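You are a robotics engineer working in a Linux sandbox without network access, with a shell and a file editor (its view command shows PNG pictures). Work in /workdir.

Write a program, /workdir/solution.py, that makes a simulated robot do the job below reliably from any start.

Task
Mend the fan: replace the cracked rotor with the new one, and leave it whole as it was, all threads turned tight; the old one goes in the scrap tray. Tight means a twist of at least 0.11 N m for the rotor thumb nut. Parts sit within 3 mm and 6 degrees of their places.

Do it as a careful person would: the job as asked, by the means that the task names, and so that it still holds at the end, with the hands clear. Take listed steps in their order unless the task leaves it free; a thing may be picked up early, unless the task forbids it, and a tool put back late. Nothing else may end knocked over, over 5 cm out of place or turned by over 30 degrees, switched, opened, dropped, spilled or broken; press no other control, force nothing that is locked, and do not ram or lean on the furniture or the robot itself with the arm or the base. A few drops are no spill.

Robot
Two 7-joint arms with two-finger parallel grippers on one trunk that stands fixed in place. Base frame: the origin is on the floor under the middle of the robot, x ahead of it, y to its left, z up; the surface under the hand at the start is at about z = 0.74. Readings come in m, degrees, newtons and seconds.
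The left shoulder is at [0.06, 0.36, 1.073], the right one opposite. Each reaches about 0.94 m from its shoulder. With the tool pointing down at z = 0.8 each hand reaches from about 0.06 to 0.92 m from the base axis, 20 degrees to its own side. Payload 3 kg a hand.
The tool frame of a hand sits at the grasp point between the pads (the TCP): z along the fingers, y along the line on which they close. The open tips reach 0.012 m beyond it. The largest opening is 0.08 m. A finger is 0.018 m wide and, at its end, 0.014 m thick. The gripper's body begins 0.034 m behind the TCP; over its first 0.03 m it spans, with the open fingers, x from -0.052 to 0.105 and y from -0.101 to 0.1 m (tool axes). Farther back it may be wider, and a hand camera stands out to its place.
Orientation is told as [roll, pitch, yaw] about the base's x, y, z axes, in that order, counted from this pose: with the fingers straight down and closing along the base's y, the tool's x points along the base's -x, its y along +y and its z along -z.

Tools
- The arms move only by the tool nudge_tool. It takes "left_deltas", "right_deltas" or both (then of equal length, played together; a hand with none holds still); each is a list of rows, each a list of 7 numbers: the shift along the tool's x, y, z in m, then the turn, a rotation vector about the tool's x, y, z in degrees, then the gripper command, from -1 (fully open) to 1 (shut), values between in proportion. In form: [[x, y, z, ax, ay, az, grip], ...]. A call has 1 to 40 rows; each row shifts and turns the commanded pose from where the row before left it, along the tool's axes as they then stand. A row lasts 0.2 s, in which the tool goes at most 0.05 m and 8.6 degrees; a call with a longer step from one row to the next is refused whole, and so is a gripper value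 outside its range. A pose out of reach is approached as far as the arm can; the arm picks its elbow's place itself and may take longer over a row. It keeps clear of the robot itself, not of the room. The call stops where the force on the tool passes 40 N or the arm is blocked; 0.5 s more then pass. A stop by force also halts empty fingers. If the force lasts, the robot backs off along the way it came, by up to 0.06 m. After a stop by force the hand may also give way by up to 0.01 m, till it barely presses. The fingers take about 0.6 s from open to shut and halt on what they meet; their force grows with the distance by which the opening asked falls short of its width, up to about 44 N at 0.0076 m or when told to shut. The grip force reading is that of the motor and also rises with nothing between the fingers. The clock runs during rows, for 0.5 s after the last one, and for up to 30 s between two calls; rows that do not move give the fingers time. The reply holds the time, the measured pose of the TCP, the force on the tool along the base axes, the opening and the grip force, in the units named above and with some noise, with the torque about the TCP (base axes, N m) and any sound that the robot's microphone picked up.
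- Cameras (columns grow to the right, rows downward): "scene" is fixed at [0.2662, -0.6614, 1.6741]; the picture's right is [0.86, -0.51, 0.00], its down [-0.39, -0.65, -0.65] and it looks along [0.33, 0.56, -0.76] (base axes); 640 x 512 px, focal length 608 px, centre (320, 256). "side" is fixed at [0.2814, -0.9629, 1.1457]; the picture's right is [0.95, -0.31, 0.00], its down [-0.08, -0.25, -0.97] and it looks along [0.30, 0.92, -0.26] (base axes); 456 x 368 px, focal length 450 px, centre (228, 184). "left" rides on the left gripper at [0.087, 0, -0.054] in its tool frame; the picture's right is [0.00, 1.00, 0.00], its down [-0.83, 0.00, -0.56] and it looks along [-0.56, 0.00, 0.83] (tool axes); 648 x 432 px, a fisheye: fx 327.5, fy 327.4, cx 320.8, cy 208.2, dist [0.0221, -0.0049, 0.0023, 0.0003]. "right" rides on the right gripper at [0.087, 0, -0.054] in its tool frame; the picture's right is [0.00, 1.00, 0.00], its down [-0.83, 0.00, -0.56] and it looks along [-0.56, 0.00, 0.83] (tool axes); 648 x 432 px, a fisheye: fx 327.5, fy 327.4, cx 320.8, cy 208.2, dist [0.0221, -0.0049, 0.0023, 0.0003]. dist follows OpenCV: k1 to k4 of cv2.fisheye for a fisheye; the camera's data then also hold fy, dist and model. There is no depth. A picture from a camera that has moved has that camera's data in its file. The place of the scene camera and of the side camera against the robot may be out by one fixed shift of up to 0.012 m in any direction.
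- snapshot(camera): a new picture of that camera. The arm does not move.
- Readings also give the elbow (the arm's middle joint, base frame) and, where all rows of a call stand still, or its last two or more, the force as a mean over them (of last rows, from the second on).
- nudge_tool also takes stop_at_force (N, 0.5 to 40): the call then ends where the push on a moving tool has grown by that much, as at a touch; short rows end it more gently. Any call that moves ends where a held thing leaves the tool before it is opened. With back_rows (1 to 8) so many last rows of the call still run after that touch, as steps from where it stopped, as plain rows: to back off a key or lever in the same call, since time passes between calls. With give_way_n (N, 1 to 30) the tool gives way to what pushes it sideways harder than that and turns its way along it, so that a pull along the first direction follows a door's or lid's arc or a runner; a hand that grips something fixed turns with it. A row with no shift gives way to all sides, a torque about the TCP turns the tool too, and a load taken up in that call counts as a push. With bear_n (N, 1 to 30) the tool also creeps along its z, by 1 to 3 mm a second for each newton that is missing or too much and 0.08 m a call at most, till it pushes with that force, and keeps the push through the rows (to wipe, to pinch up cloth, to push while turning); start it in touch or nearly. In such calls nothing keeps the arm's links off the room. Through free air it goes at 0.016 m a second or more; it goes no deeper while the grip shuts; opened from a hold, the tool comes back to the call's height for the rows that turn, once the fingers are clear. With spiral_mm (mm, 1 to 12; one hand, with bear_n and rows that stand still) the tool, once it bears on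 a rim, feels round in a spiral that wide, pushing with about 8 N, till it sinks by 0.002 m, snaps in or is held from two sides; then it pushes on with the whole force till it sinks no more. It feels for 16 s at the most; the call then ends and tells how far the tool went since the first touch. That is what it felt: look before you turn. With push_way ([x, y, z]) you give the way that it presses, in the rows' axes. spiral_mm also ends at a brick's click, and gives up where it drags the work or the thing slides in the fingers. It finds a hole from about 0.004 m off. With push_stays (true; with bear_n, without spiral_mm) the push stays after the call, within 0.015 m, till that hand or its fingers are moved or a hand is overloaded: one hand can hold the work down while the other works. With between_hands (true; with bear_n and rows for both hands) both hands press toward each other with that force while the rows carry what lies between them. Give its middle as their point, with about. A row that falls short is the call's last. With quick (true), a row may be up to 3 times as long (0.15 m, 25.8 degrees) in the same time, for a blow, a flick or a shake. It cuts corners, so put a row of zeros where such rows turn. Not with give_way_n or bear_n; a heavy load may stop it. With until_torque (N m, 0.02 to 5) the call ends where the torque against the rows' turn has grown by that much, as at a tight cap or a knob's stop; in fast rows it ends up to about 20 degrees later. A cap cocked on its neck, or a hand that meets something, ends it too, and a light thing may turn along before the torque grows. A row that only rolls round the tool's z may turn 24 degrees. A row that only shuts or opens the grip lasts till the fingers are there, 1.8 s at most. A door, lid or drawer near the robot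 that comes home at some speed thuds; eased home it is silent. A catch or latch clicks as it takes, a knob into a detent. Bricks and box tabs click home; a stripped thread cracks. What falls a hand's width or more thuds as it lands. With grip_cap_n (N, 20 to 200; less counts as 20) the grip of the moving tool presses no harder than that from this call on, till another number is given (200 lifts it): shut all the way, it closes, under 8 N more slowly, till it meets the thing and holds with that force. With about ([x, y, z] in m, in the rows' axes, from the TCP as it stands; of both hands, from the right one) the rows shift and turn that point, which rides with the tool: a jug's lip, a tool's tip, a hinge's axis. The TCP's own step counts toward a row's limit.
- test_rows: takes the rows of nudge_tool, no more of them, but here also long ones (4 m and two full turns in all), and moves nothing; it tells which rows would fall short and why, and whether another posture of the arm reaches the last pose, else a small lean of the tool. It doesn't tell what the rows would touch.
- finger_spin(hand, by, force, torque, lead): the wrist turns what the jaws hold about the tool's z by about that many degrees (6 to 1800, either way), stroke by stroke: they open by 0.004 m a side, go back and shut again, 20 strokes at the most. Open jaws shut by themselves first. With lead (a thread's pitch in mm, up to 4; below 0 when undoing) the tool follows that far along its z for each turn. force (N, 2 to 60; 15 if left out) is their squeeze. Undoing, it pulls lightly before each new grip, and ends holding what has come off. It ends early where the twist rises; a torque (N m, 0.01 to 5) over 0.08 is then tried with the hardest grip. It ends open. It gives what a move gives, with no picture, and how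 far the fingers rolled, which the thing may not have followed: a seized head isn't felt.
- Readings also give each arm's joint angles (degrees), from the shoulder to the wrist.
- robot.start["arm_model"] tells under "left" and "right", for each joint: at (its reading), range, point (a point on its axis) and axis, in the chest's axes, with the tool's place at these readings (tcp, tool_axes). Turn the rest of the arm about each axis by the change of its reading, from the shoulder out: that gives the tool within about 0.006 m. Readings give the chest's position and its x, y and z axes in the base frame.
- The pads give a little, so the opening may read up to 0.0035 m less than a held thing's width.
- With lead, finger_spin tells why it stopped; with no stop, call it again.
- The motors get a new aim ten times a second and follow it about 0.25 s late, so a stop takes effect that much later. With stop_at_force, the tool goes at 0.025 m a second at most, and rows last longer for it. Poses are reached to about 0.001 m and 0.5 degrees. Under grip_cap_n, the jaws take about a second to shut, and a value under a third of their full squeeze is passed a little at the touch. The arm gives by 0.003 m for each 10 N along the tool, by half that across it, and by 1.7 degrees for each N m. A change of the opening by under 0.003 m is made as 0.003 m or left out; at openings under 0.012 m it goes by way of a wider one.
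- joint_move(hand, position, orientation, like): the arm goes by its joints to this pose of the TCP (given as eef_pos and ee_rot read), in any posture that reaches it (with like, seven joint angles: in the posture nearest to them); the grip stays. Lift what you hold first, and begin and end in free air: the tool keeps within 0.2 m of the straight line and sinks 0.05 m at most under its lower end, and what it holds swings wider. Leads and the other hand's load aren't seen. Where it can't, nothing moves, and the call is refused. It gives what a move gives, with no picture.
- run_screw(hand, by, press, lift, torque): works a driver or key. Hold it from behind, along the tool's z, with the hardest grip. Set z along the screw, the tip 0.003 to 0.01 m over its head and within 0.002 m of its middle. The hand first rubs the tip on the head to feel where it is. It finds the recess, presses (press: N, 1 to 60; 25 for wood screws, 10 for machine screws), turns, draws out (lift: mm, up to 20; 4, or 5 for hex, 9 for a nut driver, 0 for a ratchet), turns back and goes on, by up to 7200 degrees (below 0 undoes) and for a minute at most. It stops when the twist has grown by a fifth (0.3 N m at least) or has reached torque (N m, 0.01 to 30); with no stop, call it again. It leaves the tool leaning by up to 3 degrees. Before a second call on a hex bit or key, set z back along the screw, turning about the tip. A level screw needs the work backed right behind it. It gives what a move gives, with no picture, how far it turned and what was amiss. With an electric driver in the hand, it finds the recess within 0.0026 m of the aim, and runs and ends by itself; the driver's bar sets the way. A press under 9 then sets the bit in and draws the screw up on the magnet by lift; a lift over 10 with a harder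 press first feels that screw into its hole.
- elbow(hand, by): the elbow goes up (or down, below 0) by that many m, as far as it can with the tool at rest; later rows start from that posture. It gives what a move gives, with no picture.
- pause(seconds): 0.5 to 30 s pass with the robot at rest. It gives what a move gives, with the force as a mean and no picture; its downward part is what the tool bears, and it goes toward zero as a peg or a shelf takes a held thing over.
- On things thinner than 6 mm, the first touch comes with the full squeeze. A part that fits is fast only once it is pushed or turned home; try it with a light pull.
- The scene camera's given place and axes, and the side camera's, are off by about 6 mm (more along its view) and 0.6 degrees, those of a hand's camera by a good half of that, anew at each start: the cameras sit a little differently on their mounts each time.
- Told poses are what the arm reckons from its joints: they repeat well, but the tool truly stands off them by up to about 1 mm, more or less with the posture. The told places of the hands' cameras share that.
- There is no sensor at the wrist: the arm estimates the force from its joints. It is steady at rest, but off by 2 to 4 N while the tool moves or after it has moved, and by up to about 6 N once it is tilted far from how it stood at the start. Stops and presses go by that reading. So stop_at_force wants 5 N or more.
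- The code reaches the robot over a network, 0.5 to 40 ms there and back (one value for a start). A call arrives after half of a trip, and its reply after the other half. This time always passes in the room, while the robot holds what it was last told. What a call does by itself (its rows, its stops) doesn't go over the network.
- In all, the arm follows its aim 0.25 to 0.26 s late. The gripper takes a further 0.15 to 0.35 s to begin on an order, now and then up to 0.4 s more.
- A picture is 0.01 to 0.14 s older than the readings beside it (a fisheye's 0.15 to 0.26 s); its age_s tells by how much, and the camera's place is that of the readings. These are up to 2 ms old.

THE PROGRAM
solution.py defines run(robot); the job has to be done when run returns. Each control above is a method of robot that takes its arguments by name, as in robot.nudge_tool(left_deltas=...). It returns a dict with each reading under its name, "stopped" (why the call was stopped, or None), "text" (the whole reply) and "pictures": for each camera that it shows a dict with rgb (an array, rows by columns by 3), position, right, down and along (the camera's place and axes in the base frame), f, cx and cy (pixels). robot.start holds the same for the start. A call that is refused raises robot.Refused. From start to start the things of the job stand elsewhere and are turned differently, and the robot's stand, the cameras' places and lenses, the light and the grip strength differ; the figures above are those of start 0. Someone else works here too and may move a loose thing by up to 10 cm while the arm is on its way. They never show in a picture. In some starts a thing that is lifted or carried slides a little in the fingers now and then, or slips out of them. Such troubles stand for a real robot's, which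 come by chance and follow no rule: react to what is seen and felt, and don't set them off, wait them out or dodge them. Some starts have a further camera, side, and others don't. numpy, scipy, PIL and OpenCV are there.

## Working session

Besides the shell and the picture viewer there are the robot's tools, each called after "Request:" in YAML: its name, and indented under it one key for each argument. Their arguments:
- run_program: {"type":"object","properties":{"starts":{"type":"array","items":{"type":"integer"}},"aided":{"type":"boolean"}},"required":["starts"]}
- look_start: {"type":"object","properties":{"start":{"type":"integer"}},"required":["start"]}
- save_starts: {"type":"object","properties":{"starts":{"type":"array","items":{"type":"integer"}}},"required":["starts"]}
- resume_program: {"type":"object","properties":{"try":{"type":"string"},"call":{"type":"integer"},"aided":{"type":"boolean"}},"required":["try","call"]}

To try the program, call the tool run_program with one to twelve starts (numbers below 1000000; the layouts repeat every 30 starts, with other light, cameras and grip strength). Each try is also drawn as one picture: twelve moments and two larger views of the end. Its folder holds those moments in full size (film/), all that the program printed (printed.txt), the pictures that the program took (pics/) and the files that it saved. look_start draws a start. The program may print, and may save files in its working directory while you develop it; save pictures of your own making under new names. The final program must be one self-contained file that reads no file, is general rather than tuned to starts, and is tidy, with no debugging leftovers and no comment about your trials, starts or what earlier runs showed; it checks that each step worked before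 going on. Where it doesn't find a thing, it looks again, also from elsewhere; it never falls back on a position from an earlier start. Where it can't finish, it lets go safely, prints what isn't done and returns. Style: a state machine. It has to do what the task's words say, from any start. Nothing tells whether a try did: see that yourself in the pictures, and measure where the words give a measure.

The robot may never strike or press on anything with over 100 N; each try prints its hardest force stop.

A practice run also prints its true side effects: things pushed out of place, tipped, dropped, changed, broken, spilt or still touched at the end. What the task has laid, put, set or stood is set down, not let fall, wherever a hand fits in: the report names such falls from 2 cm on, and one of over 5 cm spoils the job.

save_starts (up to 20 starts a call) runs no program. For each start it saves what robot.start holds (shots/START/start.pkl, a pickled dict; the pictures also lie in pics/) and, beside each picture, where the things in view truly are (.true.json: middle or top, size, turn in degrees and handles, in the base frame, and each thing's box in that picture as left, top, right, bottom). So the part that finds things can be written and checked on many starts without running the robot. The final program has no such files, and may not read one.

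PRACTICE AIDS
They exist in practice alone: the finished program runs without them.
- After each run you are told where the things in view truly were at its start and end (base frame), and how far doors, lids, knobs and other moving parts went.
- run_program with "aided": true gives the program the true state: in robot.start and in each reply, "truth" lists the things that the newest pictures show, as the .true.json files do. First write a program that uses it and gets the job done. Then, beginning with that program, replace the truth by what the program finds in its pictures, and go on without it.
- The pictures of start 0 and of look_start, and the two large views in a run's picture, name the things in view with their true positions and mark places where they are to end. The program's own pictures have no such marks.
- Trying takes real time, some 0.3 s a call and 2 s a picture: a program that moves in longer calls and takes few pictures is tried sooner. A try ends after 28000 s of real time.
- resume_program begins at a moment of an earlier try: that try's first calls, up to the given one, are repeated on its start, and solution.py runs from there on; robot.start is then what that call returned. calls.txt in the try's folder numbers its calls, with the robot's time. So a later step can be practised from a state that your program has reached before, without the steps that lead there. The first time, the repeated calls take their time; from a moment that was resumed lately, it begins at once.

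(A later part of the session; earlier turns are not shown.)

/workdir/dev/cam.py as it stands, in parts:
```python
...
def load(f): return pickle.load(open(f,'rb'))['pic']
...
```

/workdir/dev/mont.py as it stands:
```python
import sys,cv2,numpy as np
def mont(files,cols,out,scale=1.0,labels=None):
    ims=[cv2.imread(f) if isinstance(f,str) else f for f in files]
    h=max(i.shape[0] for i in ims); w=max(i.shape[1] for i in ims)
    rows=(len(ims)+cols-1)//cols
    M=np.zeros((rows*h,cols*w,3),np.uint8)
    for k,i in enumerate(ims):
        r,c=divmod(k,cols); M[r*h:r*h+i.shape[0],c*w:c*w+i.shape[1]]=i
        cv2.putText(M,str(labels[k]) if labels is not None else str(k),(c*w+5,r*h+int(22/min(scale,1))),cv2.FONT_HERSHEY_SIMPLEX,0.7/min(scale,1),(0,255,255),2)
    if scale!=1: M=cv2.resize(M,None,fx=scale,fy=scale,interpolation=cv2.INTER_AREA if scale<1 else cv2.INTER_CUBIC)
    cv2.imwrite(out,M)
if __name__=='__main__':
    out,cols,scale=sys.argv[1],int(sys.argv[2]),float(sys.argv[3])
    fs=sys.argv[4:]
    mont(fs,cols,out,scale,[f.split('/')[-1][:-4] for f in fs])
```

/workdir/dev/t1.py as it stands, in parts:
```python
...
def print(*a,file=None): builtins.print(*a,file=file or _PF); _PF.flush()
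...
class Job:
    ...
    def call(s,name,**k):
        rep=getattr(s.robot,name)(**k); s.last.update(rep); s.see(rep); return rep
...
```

Request:
run_program:
  starts: [2,7,10,13,23,29]
  aided: true

```text
start 2: the program ran to its end; ended at 773 s after 335 calls; force stops 3, the hardest at 41 N; side effects: none; picture: runs/017_start2/film.png
truly, at the start (base frame, m): new rotor middle [0.69, 0.205, 0.757], turned -117.0 degrees; fan guard middle [0.51, -0.05, 0.912], turned -90.0 degrees; rotor thumb nut middle [0.51, -0.05, 0.904], turned -90.0 degrees; guard clip middle [0.51, 0.068, 0.897], turned -90.0 degrees; guard clip middle [0.51, -0.168, 0.897], turned -90.0 degrees; cracked rotor middle [0.51, -0.057, 0.877], turned -90.0 degrees; tfan scrap top [0.451, -0.356, 0.744], turned -109.0 degrees; table fan middle [0.51, -0.05, 0.823], turned -90.0 degrees; scrap tray middle [0.451, -0.356, 0.751], turned -109.0 degrees
truly, at the end (base frame, m): new rotor middle [0.507, -0.055, 0.877], turned -135.0 degrees; fan guard middle [0.511, -0.051, 0.912], turned -109.0 degrees; rotor thumb nut middle [0.511, -0.051, 0.904], turned -8.0 degrees; guard clip middle [0.549, 0.061, 0.897], turned -90.0 degrees; guard clip middle [0.547, -0.26, 0.749], turned 110.0 degrees; cracked rotor middle [0.451, -0.363, 0.761], turned -90.0 degrees; tfan scrap top [0.451, -0.356, 0.744], turned -109.0 degrees; scrap tray middle [0.451, -0.356, 0.751], turned -109.0 degrees; leaflet middle [0.818, -0.452, 0.873], turned -88.0 degrees

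start 7: the program ran to its end; ended at 804 s after 321 calls; force stops 0; side effects: none; picture: runs/017_start7/film.png
truly, at the start (base frame, m): new rotor middle [0.506, 0.23, 0.757], turned 102.0 degrees; fan guard middle [0.46, -0.05, 0.912], turned -90.0 degrees; rotor thumb nut middle [0.46, -0.05, 0.904], turned -90.0 degrees; guard clip middle [0.46, 0.068, 0.897], turned -90.0 degrees; guard clip middle [0.46, -0.168, 0.897], turned -90.0 degrees; cracked rotor middle [0.46, -0.056, 0.877], turned -90.0 degrees; tfan scrap top [0.457, -0.361, 0.744], turned -125.0 degrees; leaflet middle [0.746, -0.357, 0.873], turned -93.0 degrees; table fan middle [0.46, -0.05, 0.823], turned -90.0 degrees; scrap tray middle [0.457, -0.361, 0.751], turned -125.0 degrees
truly, at the end (base frame, m): new rotor middle [0.461, -0.042, 0.877], turned 83.0 degrees; fan guard middle [0.461, -0.048, 0.912], turned -110.0 degrees; rotor thumb nut middle [0.46, -0.048, 0.904], turned -174.0 degrees; guard clip middle [0.5, 0.063, 0.897], turned -90.0 degrees; guard clip middle [0.42, -0.159, 0.899], turned -90.0 degrees; cracked rotor middle [0.456, -0.367, 0.761], turned -90.0 degrees; tfan scrap top [0.457, -0.361, 0.744], turned -125.0 degrees; scrap tray middle [0.457, -0.361, 0.751], turned -125.0 degrees; leaflet middle [0.746, -0.357, 0.873], turned -93.0 degrees

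start 10: the program ran to its end; ended at 757 s after 326 calls; force stops 0; side effects: none; picture: runs/017_start10/film.png
truly, at the start (base frame, m): new rotor middle [0.687, 0.239, 0.757], turned 107.0 degrees; fan guard middle [0.46, 0.05, 0.912], turned -90.0 degrees; rotor thumb nut middle [0.46, 0.05, 0.904], turned -90.0 degrees; guard clip middle [0.46, 0.168, 0.897], turned -90.0 degrees; guard clip middle [0.46, -0.068, 0.897], turned -90.0 degrees; cracked rotor middle [0.46, 0.044, 0.877], turned -90.0 degrees; tfan scrap top [0.483, -0.287, 0.744], turned -111.0 degrees; leaflet middle [0.779, -0.185, 0.873], turned -99.0 degrees; scrap tray middle [0.483, -0.287, 0.751], turned -111.0 degrees; table fan middle [0.46, 0.05, 0.823], turned -90.0 degrees
truly, at the end (base frame, m): new rotor middle [0.459, 0.056, 0.877], turned 102.0 degrees; fan guard middle [0.461, 0.049, 0.912], turned -95.0 degrees; rotor thumb nut middle [0.46, 0.05, 0.904], turned 68.0 degrees; guard clip middle [0.47, 0.168, 0.897], turned -121.0 degrees; guard clip middle [0.451, -0.067, 0.897], turned -91.0 degrees; cracked rotor middle [0.484, -0.294, 0.761], turned -89.0 degrees; tfan scrap top [0.483, -0.287, 0.744], turned -111.0 degrees; scrap tray middle [0.483, -0.287, 0.751], turned -111.0 degrees; leaflet middle [0.779, -0.185, 0.873], turned -99.0 degrees

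start 13: the program ran to its end; ended at 777 s after 325 calls; force stops 0; side effects: none; picture: runs/017_start13/film.png
truly, at the start (base frame, m): new rotor middle [0.521, 0.344, 0.757], turned -177.0 degrees; fan guard middle [0.56, 0.0, 0.912], turned -90.0 degrees; rotor thumb nut middle [0.56, 0.0, 0.904], turned -90.0 degrees; guard clip middle [0.56, 0.118, 0.897], turned -90.0 degrees; guard clip middle [0.56, -0.118, 0.897], turned -90.0 degrees; cracked rotor middle [0.56, -0.006, 0.877], turned -90.0 degrees; tfan scrap top [0.525, -0.294, 0.744], turned -60.0 degrees; scrap tray middle [0.525, -0.294, 0.751], turned -60.0 degrees; table fan middle [0.56, 0.0, 0.823], turned -90.0 degrees
truly, at the end (base frame, m): new rotor middle [0.555, 0.001, 0.877], turned 174.0 degrees; fan guard middle [0.562, 0.001, 0.912], turned -99.0 degrees; rotor thumb nut middle [0.561, 0.0, 0.904], turned 165.0 degrees; guard clip middle [0.58, 0.117, 0.897], turned -90.0 degrees; guard clip middle [0.543, -0.116, 0.897], turned -111.0 degrees; cracked rotor middle [0.525, -0.301, 0.761], turned -87.0 degrees; tfan scrap top [0.525, -0.294, 0.744], turned -60.0 degrees; scrap tray middle [0.525, -0.294, 0.751], turned -60.0 degrees; leaflet middle [0.877, -0.398, 0.873], turned -93.0 degrees

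start 23: the program ran to its end; ended at 778 s after 325 calls; force stops 0; side effects: none; picture: runs/017_start23/film.png
truly, at the start (base frame, m): new rotor middle [0.55, 0.297, 0.757], turned 77.0 degrees; fan guard middle [0.46, 0.0, 0.912], turned -90.0 degrees; rotor thumb nut middle [0.46, 0.0, 0.904], turned -90.0 degrees; guard clip middle [0.46, 0.118, 0.897], turned -90.0 degrees; guard clip middle [0.46, -0.118, 0.897], turned -90.0 degrees; cracked rotor middle [0.46, -0.006, 0.877], turned -90.0 degrees; tfan scrap top [0.517, -0.275, 0.744], turned -89.0 degrees; leaflet middle [0.786, -0.215, 0.873], turned -87.0 degrees; table fan middle [0.46, 0.0, 0.823], turned -90.0 degrees; scrap tray middle [0.517, -0.275, 0.751], turned -89.0 degrees
truly, at the end (base frame, m): new rotor middle [0.462, 0.005, 0.877], turned 73.0 degrees; fan guard middle [0.46, -0.002, 0.912], turned -94.0 degrees; rotor thumb nut middle [0.46, -0.001, 0.904], turned 81.0 degrees; guard clip middle [0.468, 0.117, 0.897], turned -91.0 degrees; guard clip middle [0.451, -0.119, 0.897], turned -87.0 degrees; cracked rotor middle [0.516, -0.282, 0.761], turned -90.0 degrees; tfan scrap top [0.517, -0.275, 0.744], turned -89.0 degrees; scrap tray middle [0.517, -0.275, 0.751], turned -89.0 degrees; leaflet middle [0.786, -0.215, 0.873], turned -87.0 degrees

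start 29: the program ran to its end; ended at 751 s after 327 calls; force stops 0; side effects: none; picture: runs/017_start29/film.png
truly, at the start (base frame, m): new rotor middle [0.853, 0.271, 0.757], turned -3.0 degrees; fan guard middle [0.66, 0.0, 0.912], turned -90.0 degrees; rotor thumb nut middle [0.66, 0.0, 0.904], turned -90.0 degrees; guard clip middle [0.66, 0.118, 0.897], turned -90.0 degrees; guard clip middle [0.66, -0.118, 0.897], turned -90.0 degrees; cracked rotor middle [0.66, -0.006, 0.877], turned -90.0 degrees; tfan scrap top [0.654, -0.298, 0.744], turned -95.0 degrees; scrap tray middle [0.654, -0.298, 0.751], turned -95.0 degrees
truly, at the end (base frame, m): new rotor middle [0.667, -0.002, 0.877], turned -19.0 degrees; fan guard middle [0.661, 0.001, 0.912], turned -106.0 degrees; rotor thumb nut middle [0.661, 0.001, 0.904], turned 74.0 degrees; guard clip middle [0.693, 0.114, 0.897], turned -115.0 degrees; guard clip middle [0.628, -0.113, 0.897], turned -61.0 degrees; cracked rotor middle [0.654, -0.305, 0.761], turned -90.0 degrees; tfan scrap top [0.654, -0.298, 0.744], turned -95.0 degrees; scrap tray middle [0.654, -0.298, 0.751], turned -95.0 degrees
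```

```bash
cd /workdir && for s in 2 7 10 13 23 29; do echo "== $s"; cut -c1-110 runs/017_start$s/prints.txt | grep -v -E "gripped|aimed" ; done | head -330
```

```text
== 2
    True
  58.5 clip pulled        in hand [-0.3  0.   5.3] tilt 0 yaw 0 w 0.0172
  65.4 clip over spot     in hand [-1.  -0.5  5. ] tilt 0 yaw 0 w 0.0172
    True
  97.9 clip pulled        in hand [-1.   0.8  6.1] tilt 0 yaw 0 w 0.0172
 105.7 clip over spot     in hand [-1.5  0.2  5. ] tilt 0 yaw 0 w 0.0172
 127.8 guard lifted       in hand [-0.4 -0.1 30.6] tilt 0 yaw -90 w 0.0422
 132.7 fan guard over spot in hand [-0.7  0.5 29.5] tilt 1 yaw -90 w 0.0422
 337.2 nut off            in hand [-0.7  0.1  5.6] tilt 0 yaw -89 w 0.0273
 342.4 rotor thumb nut over spot in hand [-0.8 -0.6  6.5] tilt 1 yaw -89 w 0.0273
 359.8 old lifted         in hand [-0.3  0.1 18.2] tilt 0 yaw -90 w 0.0372
tray moved [0. 0. 0.]
 367.3 cracked rotor over spot in hand [ 0.8 -0.2 17.9] tilt 0 yaw -90 w 0.0372
 388.8 new rotor lifted   in hand [ 0.  -0.1 18.5] tilt 0 yaw -116 w 0.0372
 393.2 new rotor over fan in hand [ 0.5 -0.2 18.4] tilt 0 yaw -116 w 0.0372
   in at 0.8951
 412.1 rotor thumb nut lifted in hand [ 0.7 -0.1  6.2] tilt 0 yaw -89 w 0.0273
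 416.7 rotor thumb nut over fan in hand [1.1 0.  5.5] tilt 0 yaw -88 w 0.0273
   in at 0.9197
    None [ 0.511 -0.05   0.91 ] -90.0 (array([ 0.511, -0.05 ]), 0.0)
    None [ 0.511 -0.05   0.908] -90.0 (array([ 0.511, -0.05 ]), 0.0)
    None [ 0.511 -0.05   0.905] -91.0 (array([ 0.511, -0.05 ]), 0.0)
    it turns too hard, or the strokes slip, at about 0.43 N m [ 0.51  -0.05   0.904] -2.0 (array([ 0.51, -0.05
    tight 0 -5.0 -15.0 0.33
    tight 1 -5.0 -15.0 0.48
    tight 2 -8.0 -18.0 0.21
MOVED late fan guard [0.011 0.006 0.   ]
MOVED late fan guard [0.044 0.027 0.   ]
 640.0 fan guard lifted   in hand [-0.9  0.5 30.4] tilt 0 yaw -93 w 0.0422
 644.9 fan guard over fan in hand [-0.8 -0.3 30.2] tilt 0 yaw -92 w 0.0422
   caught at 0.957
   in at 0.9455
 670.9 clip lifted        in hand [ 0.1 -0.7  4.7] tilt 0 yaw 0 w 0.0172
 688.1 clip over pin      in hand [ 0.3 -0.5  5.1] tilt 0 yaw 0 w 0.0172
    push 19 False [-7.4, -5.2, 16.6] [ 0.474  -0.1622  0.9007]
 729.2 clip lifted        in hand [0.7 0.4 6.5] tilt 0 yaw 0 w 0.0172
 748.0 clip over pin      in hand [0.9 1.1 6.3] tilt 0 yaw 0 w 0.0172
   caught 0.9132
    push 4 True [-2.1, 6.1, 19.6] [0.5484 0.0597 0.9039]
== 7
    True
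  59.9 clip pulled        in hand [0.1 0.6 5.9] tilt 0 yaw 0 w 0.0171
  66.5 clip over spot     in hand [-0.2  0.1  6.4] tilt 0 yaw 0 w 0.0171
    True
 103.1 clip pulled        in hand [ 0.2 -0.4  5.7] tilt 0 yaw 0 w 0.0171
 110.7 clip over spot     in hand [0.7 0.6 7. ] tilt 1 yaw 0 w 0.0171
 131.2 guard lifted       in hand [-1.2  1.1 30. ] tilt 0 yaw -90 w 0.0423
 136.7 fan guard over spot in hand [-0.6  0.3 30. ] tilt 0 yaw -90 w 0.0423
 369.6 nut off            in hand [-0.3  0.7  6.5] tilt 1 yaw 86 w 0.0273
 375.8 rotor thumb nut over spot in hand [-0.3  0.3  4.7] tilt 1 yaw 86 w 0.0273
 395.2 old lifted         in hand [ 0.8  0.3 19.3] tilt 0 yaw -90 w 0.0372
tray moved [0. 0. 0.]
 402.5 cracked rotor over spot in hand [ 0.6 -0.5 19.2] tilt 0 yaw -90 w 0.0372
 425.4 new rotor lifted   in hand [ 0.3 -0.3 18.1] tilt 0 yaw 102 w 0.0363
 431.1 new rotor over fan in hand [-0.5  0.9 17.5] tilt 0 yaw 102 w 0.0363
   caught at 0.9381
   in at 0.8949
 459.2 rotor thumb nut lifted in hand [-0.2  0.3  5.1] tilt 0 yaw 86 w 0.027
 465.2 rotor thumb nut over fan in hand [0.1 0.1 5.3] tilt 0 yaw 86 w 0.027
   in at 0.9167
    None [ 0.461 -0.05   0.91 ] 87.0 (array([ 0.461, -0.05 ]), 0.0)
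    None [ 0.461 -0.05   0.908] 86.0 (array([ 0.461, -0.05 ]), 0.0)
    None [ 0.461 -0.05   0.905] 86.0 (array([ 0.461, -0.05 ]), 0.0)
    it turns too hard, or the strokes slip, at about 0.44 N m [ 0.46  -0.05   0.904] -166.0 (array([ 0.46, -0.
    tight 0 -169.0 -15.0 0.54
    tight 1 -173.0 -19.0 0.54
 685.5 fan guard lifted   in hand [ 0.1  0.4 29.8] tilt 0 yaw -90 w 0.0423
 691.4 fan guard over fan in hand [-0.2  0.4 29.6] tilt 0 yaw -90 w 0.0423
   in at 0.9416
 710.0 clip lifted        in hand [-0.5  0.1  6.2] tilt 0 yaw 0 w 0.0171
 726.3 clip over pin      in hand [-0.4 -0.2  5.9] tilt 1 yaw 0 w 0.0171
    push 8 True [-6.5, -2.7, 30.5] [ 0.4219 -0.1615  0.903 ]
 760.9 clip lifted        in hand [0.  0.8 6.4] tilt 0 yaw 0 w 0.0171
 778.0 clip over pin      in hand [0.2 0.3 7. ] tilt 0 yaw 0 w 0.0171
   caught 0.91
    push 5 True [-5.7, 4.1, 18.7] [0.5007 0.0619 0.9043]
== 10
    True
  59.8 clip pulled        in hand [ 0.8 -0.2  6. ] tilt 0 yaw 0 w 0.017
  65.9 clip over spot     in hand [ 0.5 -0.2  5.6] tilt 0 yaw 0 w 0.017
    True
  99.2 clip pulled        in hand [ 0.2 -0.2  5.6] tilt 0 yaw 0 w 0.017
 105.5 clip over spot     in hand [ 1.1 -0.2  6.7] tilt 0 yaw 0 w 0.017
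 127.3 guard lifted       in hand [-1.2  0.  30.1] tilt 0 yaw -90 w 0.0424
 132.2 fan guard over spot in hand [-1.3 -0.4 29.9] tilt 0 yaw -90 w 0.0424
 356.5 nut off            in hand [0.4 0.5 6.9] tilt 0 yaw 75 w 0.0262
 362.9 rotor thumb nut over spot in hand [1.6 0.3 9.8] tilt 0 yaw 73 w 0.0262
 381.5 old lifted         in hand [-0.6  0.2 18.3] tilt 0 yaw -90 w 0.037
tray moved [0. 0. 0.]
 389.2 cracked rotor over spot in hand [-0.3 -0.2 18.5] tilt 0 yaw -89 w 0.037
 410.7 new rotor lifted   in hand [-0.4 -0.4 17.9] tilt 0 yaw 107 w 0.0362
 415.1 new rotor over fan in hand [-0.1  0.4 18.8] tilt 0 yaw 107 w 0.0362
   in at 0.8956
 432.8 rotor thumb nut lifted in hand [-0.4 -0.1  6.2] tilt 0 yaw 73 w 0.0262
 437.6 rotor thumb nut over fan in hand [0.2 0.3 6.3] tilt 0 yaw 73 w 0.0262
   in at 0.9178
    None [0.46  0.05  0.909] 74.0 (array([0.46, 0.05]), 0.0)
    None [0.46  0.05  0.907] 73.0 (array([0.46, 0.05]), 0.0)
    None [0.46  0.05  0.904] 73.0 (array([0.46, 0.05]), 0.0)
    it turns too hard, or the strokes slip, at about 0.41 N m [0.46  0.05  0.904] 76.0 (array([0.46, 0.05]), 0
    tight 0 73.0 0.0 0.18
    tight 1 73.0 0.0 0.24
    tight 2 73.0 0.0 0.36
    tight 3 73.0 0.0 0.26
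    tight 4 73.0 0.0 0.46
    tight 5 72.0 0.0 0.62
    tight 6 68.0 -4.0 0.43
 641.2 fan guard lifted   in hand [ 0.5  0.3 30.1] tilt 0 yaw -90 w 0.0424
 646.9 fan guard over fan in hand [ 0.5  0.4 29.4] tilt 0 yaw -90 w 0.0424
   caught at 0.9608
   in at 0.9531
 666.6 clip lifted        in hand [0.6 0.  5.1] tilt 0 yaw 0 w 0.017
 683.5 clip over pin      in hand [-0.1  0.1  5.2] tilt 0 yaw 0 w 0.017
   caught 0.9127
    push 4 True [-2.9, -4.9, 18.6] [ 0.4509 -0.067   0.9026]
 716.3 clip lifted        in hand [0.7 0.4 5.6] tilt 0 yaw 0 w 0.017
 735.5 clip over pin      in hand [ 0.9 -0.8  6.5] tilt 0 yaw 0 w 0.017
    push 4 True [0.8, 2.3, 18.5] [0.4696 0.1671 0.9035]
== 13
    True
  55.0 clip pulled        in hand [-0.9 -0.3  6.3] tilt 0 yaw 0 w 0.0171
  61.9 clip over spot     in hand [-0.1 -0.2  6.5] tilt 0 yaw 0 w 0.0163
    True
  95.7 clip pulled        in hand [0.1 0.1 5.8] tilt 0 yaw 0 w 0.0171
 103.4 clip over spot     in hand [-0.4 -0.4  5.9] tilt 0 yaw 0 w 0.0171
 125.7 guard lifted       in hand [-0.1 -0.1 29.3] tilt 0 yaw -90 w 0.0422
 132.7 fan guard over spot in hand [-0.2  0.  29.7] tilt 0 yaw -90 w 0.0422
 363.8 nut off            in hand [-0.7 -0.1  6. ] tilt 0 yaw 75 w 0.0262
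 369.2 rotor thumb nut over spot in hand [-0.5  0.   6. ] tilt 1 yaw 76 w 0.0262
 386.6 old lifted         in hand [ 0.9 -1.  18.3] tilt 0 yaw -90 w 0.0372
tray moved [0. 0. 0.]
 394.3 cracked rotor over spot in hand [ 1.  -0.6 19.2] tilt 0 yaw -87 w 0.0369
 418.9 new rotor lifted   in hand [-0.6  0.3 18.3] tilt 0 yaw -177 w 0.0369
 423.7 new rotor over fan in hand [-0.6  0.2 18.1] tilt 0 yaw -177 w 0.0369
   in at 0.8951
 442.1 rotor thumb nut lifted in hand [-0.8 -0.1  6.1] tilt 0 yaw 75 w 0.0266
 448.6 rotor thumb nut over fan in hand [-0.9 -0.2  5.8] tilt 0 yaw 75 w 0.0262
   in at 0.9203
    None [0.561 0.    0.91 ] 75.0 (array([0.561, 0.   ]), 0.0)
    None [0.561 0.    0.908] 74.0 (array([0.561, 0.   ]), 0.0)
    None [0.56  0.    0.905] 73.0 (array([0.56, 0.  ]), 0.0)
    it turns too hard, or the strokes slip, at about 0.50 N m [0.561 0.    0.904] 172.0 (array([0.561, 0.   ])
    tight 0 169.0 -6.0 0.09
    tight 1 168.0 -6.0 0.16
    tight 2 168.0 -6.0 -0.04
    tight 3 168.0 -6.0 0.2
    tight 4 166.0 -9.0 0.18
MOVED late fan guard [-0.058 -0.031  0.   ]
 670.2 fan guard lifted   in hand [-0.1  0.4 30.1] tilt 0 yaw -96 w 0.0422
 676.9 fan guard over fan in hand [-0.2  0.  29.9] tilt 0 yaw -96 w 0.0422
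   in at 0.9418
 691.1 clip lifted        in hand [-0.   0.3  6.3] tilt 0 yaw 0 w 0.0163
 706.9 clip over pin      in hand [0.5 0.3 6.7] tilt 0 yaw 0 w 0.0163
    push 3 True [-0.4, -2.1, 11.3] [ 0.5424 -0.1163  0.9036]
 736.6 clip lifted        in hand [1.1 0.5 6.4] tilt 0 yaw 0 w 0.0171
 753.1 clip over pin      in hand [1.  0.4 6.3] tilt 0 yaw 0 w 0.0171
    push 8 True [-8.1, 4.2, 26.4] [0.5798 0.1157 0.9039]
== 23
    True
  59.9 clip pulled        in hand [-0.2  0.1  5.3] tilt 0 yaw 0 w 0.0174
  69.2 clip over spot     in hand [ 0.1 -0.   5.3] tilt 0 yaw 0 w 0.0174
    True
 104.5 clip pulled        in hand [0.4 0.5 6.3] tilt 0 yaw 0 w 0.0174
 111.7 clip over spot     in hand [0.  0.  6.2] tilt 0 yaw 0 w 0.0174
 132.7 guard lifted       in hand [-0.9  0.2 31.1] tilt 1 yaw -90 w 0.0424
 138.4 fan guard over spot in hand [-1.3  0.  29.9] tilt 1 yaw -90 w 0.0424
 355.9 nut off            in hand [-0.6 -0.4  6. ] tilt 0 yaw 85 w 0.0273
 362.3 rotor thumb nut over spot in hand [0.1 0.4 6.4] tilt 0 yaw 85 w 0.0273
 380.6 old lifted         in hand [ 1.4 -0.4 19. ] tilt 0 yaw -90 w 0.0372
tray moved [0. 0. 0.]
 388.1 cracked rotor over spot in hand [ 2.   0.  18.1] tilt 0 yaw -90 w 0.0372
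 410.6 new rotor lifted   in hand [ 0.2  0.3 17.8] tilt 0 yaw 77 w 0.0364
 417.2 new rotor over fan in hand [-0.2  0.4 18.4] tilt 0 yaw 76 w 0.0364
   caught at 0.938
   in at 0.8953
 442.1 rotor thumb nut lifted in hand [-1.4  0.2  4.5] tilt 0 yaw 85 w 0.0273
 447.4 rotor thumb nut over fan in hand [-0.9 -0.1  5.2] tilt 0 yaw 85 w 0.0273
   in at 0.917
    None [0.461 0.    0.909] 83.0 (array([0.461, 0.   ]), 0.0)
    None [0.461 0.    0.907] 82.0 (array([0.461, 0.   ]), 0.0)
    None [0.46  0.    0.904] 85.0 (array([0.46, 0.  ]), 0.0)
    it turns too hard, or the strokes slip, at about 0.43 N m [0.46  0.    0.904] 87.0 (array([0.46, 0.  ]), 0
    tight 0 84.0 0.0 0.3
    tight 1 84.0 0.0 0.16
    tight 2 83.0 -1.0 0.54
    tight 3 79.0 -5.0 0.54
 645.3 fan guard lifted   in hand [ 0.2 -0.  29.9] tilt 0 yaw -90 w 0.0424
 651.0 fan guard over fan in hand [-0.2  0.6 29.7] tilt 0 yaw -90 w 0.0424
   caught at 0.9565
   in at 0.9432
MOVED late clip [0.015 0.068 0.   ]
MOVED late clip [0.002 0.009 0.   ]
 685.5 clip lifted        in hand [ 0.3 -0.4  6.1] tilt 0 yaw 0 w 0.0174
 703.7 clip over pin      in hand [ 0.5 -0.2  5.5] tilt 0 yaw 0 w 0.0174
    push 4 True [-4.5, -8.6, 21.6] [ 0.4515 -0.1188  0.9023]
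 737.6 clip lifted        in hand [-0.1 -0.2  5. ] tilt 0 yaw 0 w 0.0174
 756.0 clip over pin      in hand [ 0.1 -0.4  5.2] tilt 0 yaw 0 w 0.0174
    push 4 True [-5.0, 4.4, 20.4] [0.4675 0.1162 0.9024]
== 29
    True
  55.0 clip pulled        in hand [-0.2 -0.1  5.5] tilt 0 yaw 0 w 0.017
  61.2 clip over spot     in hand [-0.5  0.1  5.6] tilt 0 yaw 0 w 0.017
    True
  96.0 clip pulled        in hand [0.5 0.4 5.7] tilt 0 yaw 0 w 0.017
 103.0 clip over spot     in hand [ 0.  -0.1  6.6] tilt 0 yaw 0 w 0.017
 125.5 guard lifted       in hand [-1.7  0.5 28.9] tilt 0 yaw -90 w 0.0422
 130.5 fan guard over spot in hand [-1.5 -0.1 31.8] tilt 0 yaw -89 w 0.0422
 360.5 nut off            in hand [0.5 0.2 7. ] tilt 0 yaw -270 w 0.0274
 366.8 rotor thumb nut over spot in hand [ 0.4 -0.1  6.5] tilt 0 yaw 91 w 0.0274
 383.7 old lifted         in hand [ 0.5  0.2 18.9] tilt 0 yaw -90 w 0.0374
tray moved [0. 0. 0.]
 392.6 cracked rotor over spot in hand [-0.7 -0.  18. ] tilt 0 yaw -90 w 0.0374
 415.2 new rotor lifted   in hand [-0.6  0.2 17.9] tilt 0 yaw -3 w 0.037
 419.9 new rotor over fan in hand [-0.7  0.1 17.8] tilt 0 yaw -3 w 0.037
   in at 0.8952
 437.5 rotor thumb nut lifted in hand [ 0.9 -0.   6. ] tilt 0 yaw 91 w 0.0274
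 441.8 rotor thumb nut over fan in hand [0.6 0.1 6.1] tilt 0 yaw 91 w 0.0274
   in at 0.9179
    None [0.66  0.    0.909] 92.0 (array([0.66, 0.  ]), 0.0)
    None [0.66  0.    0.907] 93.0 (array([0.66, 0.  ]), 0.0)
    None [0.66  0.    0.904] 94.0 (array([0.66, 0.  ]), 0.0)
    it turns too hard, or the strokes slip, at about 0.54 N m [0.66  0.001 0.904] 80.0 (array([0.66 , 0.001]),
    tight 0 77.0 -13.0 0.32
    tight 1 77.0 -13.0 0.34
    tight 2 77.0 -13.0 0.32
    tight 3 77.0 -13.0 0.48
    tight 4 74.0 -16.0 0.26
 645.0 fan guard lifted   in hand [ 0.6 -0.2 30. ] tilt 0 yaw -90 w 0.0422
 649.9 fan guard over fan in hand [ 0.4  0.4 29.5] tilt 0 yaw -89 w 0.0422
   in at 0.9419
 663.3 clip lifted        in hand [-0.7 -0.3  6.2] tilt 0 yaw 0 w 0.017
 679.2 clip over pin      in hand [-0.8  0.2  5.8] tilt 0 yaw 0 w 0.0166
    push 6 True [-4.1, -5.6, 20.5] [ 0.6278 -0.1132  0.9033]
 711.6 clip lifted        in hand [1.2 0.2 6.8] tilt 0 yaw 0 w 0.017
 727.7 clip over pin      in hand [0.8 0.2 6.5] tilt 0 yaw 0 w 0.0166
    push 7 True [-3.9, 2.4, 20.0] [0.6928 0.1134 0.9039]
```

```bash
cd /workdir && grep -n "fan guard over fan" runs/017_start2/log.txt | head -2; awk '/# snap fan guard over fan/{f=1} f' runs/017_start2/log.txt | cut -c1-200 | head -150
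```

```text
490:# snap fan guard over fan
# snap fan guard over fan
233 snaps camer=left
234 nudge left_=(2, [0.0007, 0.0006, 0.0199, 0.1014, 0.149, 0.9999], 1.0)
    t 645.9 l [0.5093, -0.0492, 0.9665] [-0.2, -0.3, -17.2] F [-0.8, 1.7, -1.2] Mz 0.01 w 0.0422 34.9
# snap fan guard aimed
235 snaps camer=left
236 nudge left_=(10, [0.0, 0.0, 0.0281, 0.0, 0.0, 0.0], 1.0) stop_=6
    t 647.5 l [0.5089, -0.0491, 0.957] [-0.3, -0.2, -17.1] F [-1.4, 1.2, -1.1] Mz 0.02 w 0.0422 34.7
    ! stopped in row 6 (left hand): the force on the tool changed by as much as was asked; the commanded pose now lies on the row's line, as far along as the tool got
237 nudge left_=(8, [0.0, 0.0, 0.0, 0.0, 0.0, 0.0], 1.0) bear_=8 spira=4
    t 658.8 l [0.5133, -0.0485, 0.9479] [0.1, -0.2, -16.5] F [-1.6, 0.6, 1.7] Mz 0.04 w 0.0425 34.9
    ! the left tool went since the first touch: [0.0041, 0.0005, -0.0079]
    ! stopped in row 8 (left hand): it sank and bears again, or is held from two sides; the commanded pose is now the measured one
238 nudge left_=(4, [0.0, -0.0, 0.0097, 0.0, 0.0, 0.0], 1.0) stop_=6
    t 660.0 l [0.5124, -0.0493, 0.9455] [0.3, -0.2, -16.5] F [-2.4, 0.3, -0.3] Mz 0.03 w 0.0425 34.6
    ! stopped in row 4 (left hand): the force on the tool changed by as much as was asked; the commanded pose now lies on the row's line, as far along as the tool got
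239 nudge left_=(1, [0.0, 0.0, 0.0, 0.0, 0.0, 0.0], -0.62)
    t 661.1 l [0.5132, -0.0483, 0.9459] [0.2, -0.1, -16.5] F [-1.2, 1.6, 1.1] Mz -0.05 w 0.0653 0.0
240 nudge left_=(2, [-0.0002, 0.0002, -0.0445, 0.0, 0.0, 0.0], -0.62)
    t 662.0 l [0.5139, -0.0485, 0.9912] [0.2, -0.1, -16.5] F [-1.3, 2.4, -0.1] Mz -0.16 w 0.0653 0.1
# snap guard fitted
241 snaps camer=left
242 nudge right=(4, [0.0, -0.1201, 0.0399, 0.0667, 0.0001, -0.0333], 0.0)
    t 663.4 r [0.4995, -0.5695, 0.99] [0.3, 0.1, -0.1] F [-0.8, 0.8, 1.2] Mz -0.05 w 0.0403 0.0
243 nudge right=(2, [-0.0001, -0.0002, 0.04, 0.075, -0.0249, -0.0251], 0.0)
    t 665.0 r [0.5001, -0.5707, 0.95] [0.2, 0.0, -0.1] F [-0.4, 0.9, 1.1] Mz 0.06 w 0.0403 0.1
# snap clip far
244 snaps camer=right
245 nudge right=(4, [-0.002, 0.0001, 0.149, 0.05, 0.0, -0.025], 0.0)
    t 666.5 r [0.5021, -0.5706, 0.8006] [0.2, 0.1, -0.1] F [-1.5, 0.1, 0.2] Mz -0.04 w 0.0403 0.0
# snap clip near
246 snaps camer=right
247 nudge right=(3, [0.0, 0.0001, 0.0449, 0.05, -0.025, -0.025], 0.0) stop_=8
    t 668.9 r [0.5022, -0.5708, 0.7553] [0.2, 0.0, -0.2] F [-0.1, 0.8, 1.5] Mz 0.04 w 0.0403 0.0
248 nudge right=(1, [0.0, 0.0, 0.0, 0.0, 0.0, 0.0], 1.0)
    t 670.0 r [0.5022, -0.5708, 0.7553] [0.2, 0.0, -0.2] F [0.1, 0.8, 1.6] Mz 0.04 w 0.0172 34.8
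# snap clip gripped
249 snaps camer=right
250 nudge right=(2, [-0.0, 0.0, -0.0502, 0.0, 0.0, 0.0], 1.0)
    t 670.9 r [0.5021, -0.5703, 0.8057] [0.2, 0.1, -0.1] F [0.2, 0.0, 1.3] Mz -0.02 w 0.0172 34.8
# snap clip lifted
251 snaps camer=right
252 nudge left_=(10, [0.0019, -0.0044, 0.0012, 0.2639, -0.0284, 73.5], -0.62)
    t 673.5 l [0.509, -0.0502, 0.9898] [0.1, 0.0, -90.1] F [1.2, 1.7, 0.2] Mz -0.06 w 0.0653 0.0
# snap knob
253 snaps camer=left
254 nudge left_=(1, [0.0011, -0.0, 0.0299, 0.05, 0.0, -0.05], -0.62)
    t 674.3 l [0.5086, -0.0493, 0.9602] [0.1, 0.0, -90.0] F [0.3, 2.0, 1.6] Mz -0.04 w 0.0653 0.0
255 nudge left_=(2, [0.0001, 0.0001, 0.0181, 0.0333, 0.0, -0.0], -0.62)
    t 675.2 l [0.5085, -0.0496, 0.9411] [0.1, 0.0, -90.0] F [-0.5, 1.2, 2.1] Mz -0.09 w 0.0653 0.0
256 nudge left_=(1, [0.0, 0.0, 0.0, 0.0, 0.0, 0.0], 1.0)
    t 676.8 l [0.509, -0.0489, 0.9413] [-0.1, -0.4, -90.0] F [-0.4, 1.0, 1.0] Mz 0.0 w 0.0425 35.3
257 nudge left_=(8, [0.0, 0.0, 0.0, 0.0, 0.0, 0.0], 1.0) bear_=24 push_=True
    t 678.9 l [0.5098, -0.0497, 0.9411] [0.1, -0.6, -90.0] F [-4.8, 6.2, 24.1] Mz 0.02 w 0.0425 34.8
258 nudge right=(5, [0.0001, 0.0003, -0.1841, 0.0, 0.0, 0.0], 1.0)
    t 681.2 r [0.5021, -0.5702, 0.9893] [0.2, 0.0, -0.1] F [-0.1, 0.4, 1.1] Mz 0.11 w 0.0172 35.0
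259 nudge right=(12, [-0.1856, 0.255, 0.0001, 0.1302, 0.0722, -90.0718], 1.0)
    t 684.2 r [0.4704, -0.2204, 0.9881] [0.2, 0.2, 90.0] F [0.1, 0.7, -0.5] Mz 0.03 w 0.0172 35.2
260 nudge right=(1, [0.0011, -0.0003, 0.0281, 0.2, -0.2, -0.0003], 1.0)
    t 685.0 r [0.4702, -0.2221, 0.9603] [-0.2, -0.2, 89.9] F [-0.8, 2.3, 2.1] Mz -0.07 w 0.0172 35.1
261 nudge right=(2, [-0.0602, -0.0001, 0.0152, -0.1001, 0.0999, -0.0502], 1.0)
    t 688.1 r [0.4705, -0.1617, 0.9451] [-0.3, -0.1, 90.0] F [-0.3, -1.3, 1.3] Mz -0.01 w 0.0172 34.4
# snap clip over pin
262 snaps camer=right
263 nudge right=(3, [-0.0003, 0.0005, 0.02, 0.0, 0.0, 0.0], 1.0)
    t 689.7 r [0.4702, -0.1621, 0.925] [-0.3, -0.1, 90.0] F [-0.1, 0.6, 1.2] Mz -0.12 w 0.0172 34.9
# snap clip aimed
264 snaps camer=right
265 nudge right=(10, [0.0, 0.0001, 0.027, 0.0, 0.0, 0.0], 1.0) stop_=6
    t 692.7 r [0.4714, -0.1617, 0.9027] [-0.4, -0.2, 89.9] F [4.3, 3.9, -5.2] Mz 0.03 w 0.0172 34.9
    ! heard: snap
    ! stopped in row 10 (right hand): the force on the tool changed by as much as was asked; the commanded pose now lies on the row's line, as far along as the tool got
266 nudge right=(1, [0.0, 0.0, 0.0015, 0.0, 0.0, 0.0], 1)
    t 693.4 r [0.4713, -0.1618, 0.9026] [-0.4, -0.2, 89.9] F [4.2, 2.5, 2.1] Mz 0.03 w 0.0172 35.1
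267 nudge right=(1, [0.0, 0.0, 0.0015, 0.0, 0.0, 0.0], 1)
    t 694.1 r [0.4713, -0.1618, 0.9026] [-0.4, -0.1, 89.9] F [1.9, 0.8, 7.0] Mz 0.02 w 0.0172 34.8
268 nudge right=(1, [0.0, 0.0, 0.0015, 0.0, 0.0, 0.0], 1)
    t 694.9 r [0.4713, -0.1617, 0.9026] [-0.3, -0.1, 89.9] F [-2.6, -2.3, 16.7] Mz 0.01 w 0.0172 34.3
269 nudge right=(1, [0.0, 0.0, 0.0015, 0.0, 0.0, 0.0], 1)
    t 695.6 r [0.4714, -0.1616, 0.9026] [-0.3, -0.1, 89.9] F [-3.1, -3.3, 20.3] Mz 0.0 w 0.0172 34.7
270 nudge right=(1, [0.0, 0.0, 0.0015, 0.0, 0.0, 0.0], 1)
    t 696.3 r [0.4715, -0.1615, 0.9025] [-0.3, -0.1, 89.9] F [-7.4, -6.5, 29.8] Mz 0.03 w 0.0174 35.3
271 nudge right=(1, [0.0, 0.0, 0.0015, 0.0, 0.0, 0.0], 1)
    t 697.0 r [0.4716, -0.1616, 0.9016] [-0.3, -0.1, 89.9] F [-7.4, -5.1, 30.4] Mz -0.02 w 0.0174 35.2
272 nudge right=(1, [0.0, 0.0, 0.0015, 0.0, 0.0, 0.0], 1)
    t 697.7 r [0.4716, -0.1613, 0.9009] [-0.3, -0.1, 89.9] F [-8.5, -6.7, 34.9] Mz -0.01 w 0.0172 34.8
273 nudge right=(1, [0.0, 0.0, 0.0015, 0.0, 0.0, 0.0], 1)
    t 698.6 r [0.4724, -0.1618, 0.9008] [-0.2, -0.2, 90.0] F [-5.4, -0.9, 8.6] Mz 0.03 w 0.0172 35.5
    ! stopped in row 1 (right hand): the force on the tool passed its limit at 40 N (the readings are from after the stop); the commanded pose is now the measured one
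274 nudge right=(1, [0.0, 0.0, 0.0015, 0.0, 0.0, 0.0], 1)
    t 699.3 r [0.4724, -0.1618, 0.9008] [-0.2, -0.1, 90.0] F [-4.4, -1.3, 10.3] Mz 0.04 w 0.0172 35.2
275 nudge right=(1, [0.0, 0.0, 0.0015, 0.0, 0.0, 0.0], 1)
    t 700.0 r [0.4725, -0.1617, 0.9008] [-0.2, -0.1, 90.0] F [-7.1, -2.6, 15.7] Mz 0.02 w 0.0172 35.2
276 nudge right=(1, [0.0, 0.0, 0.0015, 0.0, 0.0, 0.0], 1)
    t 700.7 r [0.4726, -0.1617, 0.9007] [-0.2, -0.1, 90.0] F [-10.4, -5.4, 25.3] Mz 0.01 w 0.0172 35.2
277 nudge right=(1, [0.0, 0.0, 0.0015, 0.0, 0.0, 0.0], 1)
    t 701.5 r [0.4726, -0.1617, 0.9007] [-0.1, 0.0, 90.0] F [-11.9, -6.7, 29.3] Mz 0.02 w 0.0172 34.8
278 nudge right=(1, [0.0, 0.0, 0.0015, 0.0, 0.0, 0.0], 1)
    t 702.4 r [0.4732, -0.162, 0.901] [-0.1, -0.1, 90.1] F [-2.7, -0.7, 3.8] Mz -0.02 w 0.0172 34.4
    ! stopped in row 1 (right hand): the force on the tool passed its limit at 41 N (the readings are from after the stop); the commanded pose is now the measured one
279 nudge right=(1, [0.0, 0.0, 0.0015, 0.0, 0.0, 0.0], 1)
    t 703.1 r [0.4732, -0.162, 0.901] [-0.1, 0.0, 90.1] F [-5.6, -3.6, 12.2] Mz -0.02 w 0.0172 34.7
280 nudge right=(1, [0.0, 0.0, 0.0015, 0.0, 0.0, 0.0], 1)
    t 703.8 r [0.4733, -0.162, 0.901] [-0.1, 0.0, 90.1] F [-7.1, -5.0, 16.4] Mz -0.02 w 0.0172 35.5
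281 nudge right=(1, [0.0, 0.0, 0.0015, 0.0, 0.0, 0.0], 1)
    t 704.5 r [0.4733, -0.162, 0.9009] [-0.1, 0.1, 90.1] F [-11.1, -7.2, 26.9] Mz -0.03 w 0.0172 34.5
282 nudge right=(1, [0.0, 0.0, 0.0015, 0.0, 0.0, 0.0], 1)
    t 705.2 r [0.4734, -0.162, 0.9009] [0.0, 0.1, 90.0] F [-11.6, -8.0, 28.9] Mz -0.03 w 0.0172 35.1
283 nudge right=(1, [0.0, 0.0, 0.0015, 0.0, 0.0, 0.0], 1)
    t 706.2 r [0.4739, -0.1622, 0.9008] [-0.1, 0.0, 90.1] F [-2.9, -1.4, 3.9] Mz -0.03 w 0.0172 35.7
    ! stopped in row 1 (right hand): the force on the tool passed its limit at 41 N (the readings are from after the stop); the commanded pose is now the measured one
284 nudge right=(1, [0.0, 0.0, 0.0015, 0.0, 0.0, 0.0], 1)
    t 706.9 r [0.474, -0.1622, 0.9008] [-0.1, 0.0, 90.1] F [-5.6, -4.2, 12.2] Mz -0.04 w 0.0172 35.5
285 nudge right=(1, [0.0, 0.0, 0.0015, 0.0, 0.0, 0.0], 1)
    t 707.6 r [0.474, -0.1622, 0.9007] [-0.1, 0.0, 90.0] F [-7.4, -5.2, 16.6] Mz -0.05 w 0.0172 35.1
286 nudge right=(1, [0.0, 0.0, -0.03, 0.0, 0.0, 0.0], 1)
    t 708.4 r [0.4742, -0.1607, 0.9271] [-0.1, 0.0, 90.1] F [-1.4, 1.7, 0.2] Mz -0.13 w 0.0172 34.8
    ! heard: pop
287 nudge right=(1, [0.0, 0.0, 0.0, 0.0, 0.0, 0.0], 0.0)
    t 710.0 r [0.4741, -0.1608, 0.9282] [-0.1, 0.0, 90.1] F [-0.6, 0.2, 0.8] Mz 0.0 w 0.0403 0.1
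288 nudge right=(1, [0.0, -0.0, -0.0129, 0.0, 0.0, 0.0], 0.0)
    t 710.8 r [0.4737, -0.1612, 0.9406] [-0.2, 0.0, 90.1] F [-1.9, 0.5, -1.0] Mz -0.01 w 0.0403 0.1
    ! heard: thud
# snap clip fitted
289 snaps camer=right
290 nudge right=(2, [0.0, -0.0002, -0.0494, 0.0, 0.0, 0.0], 0.0)
    t 711.7 r [0.4746, -0.1612, 0.9906] [-0.2, 0.0, 90.1] F [-0.5, -0.4, -0.6] Mz 0.14 w 0.0403 0.1
291 nudge right=(12, [0.1818, -0.1901, -0.0394, -0.1997, 0.1573, 90.0998], -0.5)
    t 714.6 r [0.499, -0.452, 1.0309] [-0.1, 0.4, -0.2] F [-0.7, 0.1, 1.6] Mz -0.03 w 0.0603 0.1
292 nudge left_=(3, [-0.0001, 0.0, -0.008, 0.0, 0.0, 0.0], 1.0)
    t 715.7 l [0.5104, -0.0507, 0.9481] [0.3, -0.7, -89.7] F [-0.9, 0.7, -1.8] Mz -0.13 w 0.0425 35.2
293 nudge left_=(1, [0.0, 0.0, 0.0, 0.0, 0.0, 0.0], -0.62)
    t 716.9 l [0.5107, -0.0504, 0.9485] [0.3, -0.7, -89.7] F [-0.7, 1.2, -0.4] Mz -0.13 w 0.0653 0.0
294 nudge left_=(2, [-0.0005, 0.0002, -0.0419, 0.0, 0.0, 0.0], -0.62)
    t 717.8 l [0.5108, -0.0504, 0.9901] [0.2, -0.7, -89.7] F [-0.7, 1.3, -1.3] Mz -0.18 w 0.0653 0.1
295 nudge left_=(12, [0.2755, 0.2306, -0.0418, -0.2983, 0.8947, -89.696], -0.5)
    t 720.7 l [0.5, 0.3485, 1.0306] [-0.3, -0.2, 0.1] F [0.0, 0.4, 0.0] Mz -0.02 w 0.0605 0.1
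296 nudge left_=(5, [-0.18, 0.0418, 0.0403, -0.0999, 0.0668, 0.0332], 0.0)
    t 722.2 l [0.6801, 0.3898, 0.9904] [-0.1, 0.3, 0.1] F [-1.1, 1.2, 1.0] Mz -0.12 w 0.0405 0.0
297 nudge left_=(2, [-0.0, 0.0001, 0.0401, -0.0251, -0.075, 0.0251], 0.0)
    t 723.1 l [0.6803, 0.3898, 0.9501] [0.0, 0.1, 0.1] F [-1.1, 1.0, 2.4] Mz 0.2 w 0.0405 0.1
# snap clip far
298 snaps camer=left
299 nudge left_=(4, [-0.001, 0.001, 0.149, -0.0, -0.025, 0.025], 0.0)
    t 724.6 l [0.6811, 0.3914, 0.7998] [0.0, 0.1, 0.1] F [0.3, 0.7, 0.1] Mz -0.01 w 0.0405 0.2
# snap clip near
300 snaps camer=left
301 nudge left_=(3, [0.0, -0.0001, 0.0447, -0.0, -0.025, 0.025], 0.0) stop_=8
    t 726.9 l [0.681, 0.3915, 0.7562] [0.0, 0.1, 0.1] F [-0.1, 1.4, -0.1] Mz 0.14 w 0.0405 0.1
302 nudge left_=(1, [0.0, 0.0, 0.0, 0.0, 0.0, 0.0], 1.0)
```

```bash
cd /workdir
cat > dev/data.py <<'E'
import json,glob,os,cv2,numpy as np
def shots(run):
    """all snapshots of a logged run: dicts with pic, tag, readings and the newest truth"""
    out=[];T={};clips=[];last={}
    for l in open(f'/workdir/runs/{run}/log.jsonl'):
        d=json.loads(l); last.update(d)
        fresh=set()
        for t in d.get('truth') or []:
            if t['name']!='guard clip': T[t['name']]=t
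            fresh.add(t['name'])
        c=[t for t in d.get('truth') or [] if t['name']=='guard clip']
        if d['call']=='snapshot':
            cam=d['args']['camera']; f=glob.glob(f'/workdir/runs/{run}/pics/{d["n"]:03d}_{cam}.png')
            if not f: continue
            out.append(dict(run=run,n=d['n'],tag=d['tag'][5:],cam=cam,file=f[0],rd=dict(last),T=dict(T),clips=c,fresh=fresh))
    return out
def pic(s):
    f=s if isinstance(s,str) else s['file']
    p=json.load(open(f[:-4]+'.json')); p={k:(np.array(v) if isinstance(v,list) else v) for k,v in p.items()}
    p['rgb']=cv2.imread(f)[...,::-1].copy(); return p
RUNS=['015_start1','015_start28']+['017_start%d'%s for s in(2,7,10,13,23,29)]
E
cd dev && python3 - <<'E'
from data import *
from mont import mont
S=shots('017_start7'); print([(s['n'],s['tag'],s['cam'][0]) for s in S]); print(open(S[3]['file'][:-4]+'.json').read())
want=['survey','calib','knob','clip on pin','clip pulled','guard on fan','guard lifted','nut on fan','old rotor']
sel=[]
for w in want: sel.append([s for s in S if s['tag']==w][0])
mont([s['file'] for s in sel],3,'/tmp/a.png',1.0,[s['tag'] for s in sel])
E
```

```text
[(2, 'survey', 'r'), (4, 'survey', 'l'), (14, 'calib', 'l'), (25, 'calib', 'r'), (27, 'calib', 'r'), (83, 'clip set down', 'l'), (100, 'fan guard over spot', 'l'), (189, 'rotor thumb nut gripped', 'l'), (191, 'rotor thumb nut lifted', 'l'), (216, 'nut fitted', 'l'), (225, 'fan guard gripped', 'l'), (227, 'fan guard lifted', 'l')]
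{"position": [0.4058, -0.1161, 1.0371], "right": [-0.765, 0.644, -0.0031], "down": [0.5323, 0.635, 0.5598], "along": [0.3625, 0.4266, -0.8286], "f": 327.5, "cx": 320.8, "cy": 208.2, "fy": 327.4, "dist": [0.0221, -0.0049, 0.0023, 0.0003], "model": "fisheye", "age_s": 0.164}Traceback (most recent call last):
  File "<stdin>", line 6, in <module>
IndexError: list index out of range
```

View /tmp/a.png

```text
The path /tmp/a.png does not exist. Please provide a valid path.
```

```bash
cd /workdir && ls runs/017_start7/pics | head -50 | tr '\n' ' '; echo; ls runs/017_start7/pics | wc -l; ls runs/017_start2/pics | wc -l; ls runs/015_start1/pics | wc -l;  ls runs/015_start28/pics | wc -l; ls runs/017_start7; grep -c snaps runs/017_start7/log.txt; head -12 runs/017_start7/calls.txt | cut -c1-150; head -24 runs/017_start7/log.txt | cut -c1-100
```

```text
000_left.json 000_left.png 000_right.json 000_right.png 000_scene.json 000_scene.png 000_side.json 000_side.png 002_right.json 002_right.png 004_left.json 004_left.png 007_left.json 007_left.png 009_left.json 009_left.png 011_left.json 011_left.png 014_left.json 014_left.png 016_left.json 016_left.png 020_right.json 020_right.png 022_right.json 022_right.png 025_right.json 025_right.png 027_right.json 027_right.png 029_right.json 029_right.png 032_right.json 032_right.png 036_left.json 036_left.png 046_right.json 046_right.png 049_right.json 049_right.png 052_right.json 052_right.png 058_right.json 058_right.png 064_right.json 064_right.png 073_right.json 073_right.png 083_left.json 083_left.png 
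168
174
176
168
calls.txt
film
film.png
log.jsonl
log.txt
pics
printed.txt
prints.txt
solution.py
80
1 1.8 s nudge_tool
2 1.8 s snapshot
3 3.3 s nudge_tool
4 3.3 s snapshot
5 6.6 s nudge_tool
6 6.6 s snapshot
7 8.5 s nudge_tool
8 8.5 s snapshot
9 11.3 s nudge_tool
10 11.3 s snapshot
11 13.2 s nudge_tool
12 13.2 s snapshot
1 nudge right=(6, [0.1872, -0.0756, 0.0181, 0.1, 0.0, 0.0], -1.0)
    t 1.8 r [0.4089, -0.4004, 1.0993] [0.2, -0.2, 0.0] F [1.3, -1.2, 0.5] Mz 0.06 w 0.0801 0.1
# snap survey
2 snaps camer=right
3 nudge left_=(5, [0.102, 0.1459, 0.0203, -0.2002, 0.0997, -0.2002], -1.0)
    t 3.3 l [0.4099, 0.3, 1.0994] [-0.2, -0.2, -0.2] F [-0.6, -1.1, 1.0] Mz 0.12 w 0.0801 0.0
# snap survey
4 snaps camer=left
5 nudge left_=(10, [-0.0506, -0.3498, 0.0702, -0.2003, 0.1997, -0.2003], -1.0)
    t 6.6 l [0.4604, -0.049, 1.0299] [0.2, 0.3, 0.1] F [-1.8, 0.0, -0.8] Mz -0.07 w 0.0801 0.0
# snap calib
6 snaps camer=left
7 nudge left_=(7, [0.0003, -0.0004, 0.0449, 0.1652, -0.1063, -49.9502], -1.0)
    t 8.5 l [0.4609, -0.0493, 0.9848] [0.2, 0.0, 50.4] F [-1.0, 0.1, 1.1] Mz 0.16 w 0.0801 0.1
# snap calib
8 snaps camer=left
9 nudge left_=(7, [0.0004, -0.0001, -0.0001, 0.0665, -0.0293, 50.1333], -1.0)
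    t 11.3 l [0.4609, -0.0505, 0.9845] [0.1, -0.1, 0.0] F [-0.8, 0.1, 0.3] Mz -0.06 w 0.0801 0.0
# snap calib
10 snaps camer=left
11 nudge left_=(7, [0.0002, 0.0, -0.0001, 0.0359, 0.0141, 50.0], -1.0)
    t 13.2 l [0.4609, -0.0506, 0.9842] [0.2, -0.2, -50.2] F [-1.4, 0.1, 0.0] Mz -0.11 w 0.0801 0.1
# snap calib
12 snaps camer=left
```

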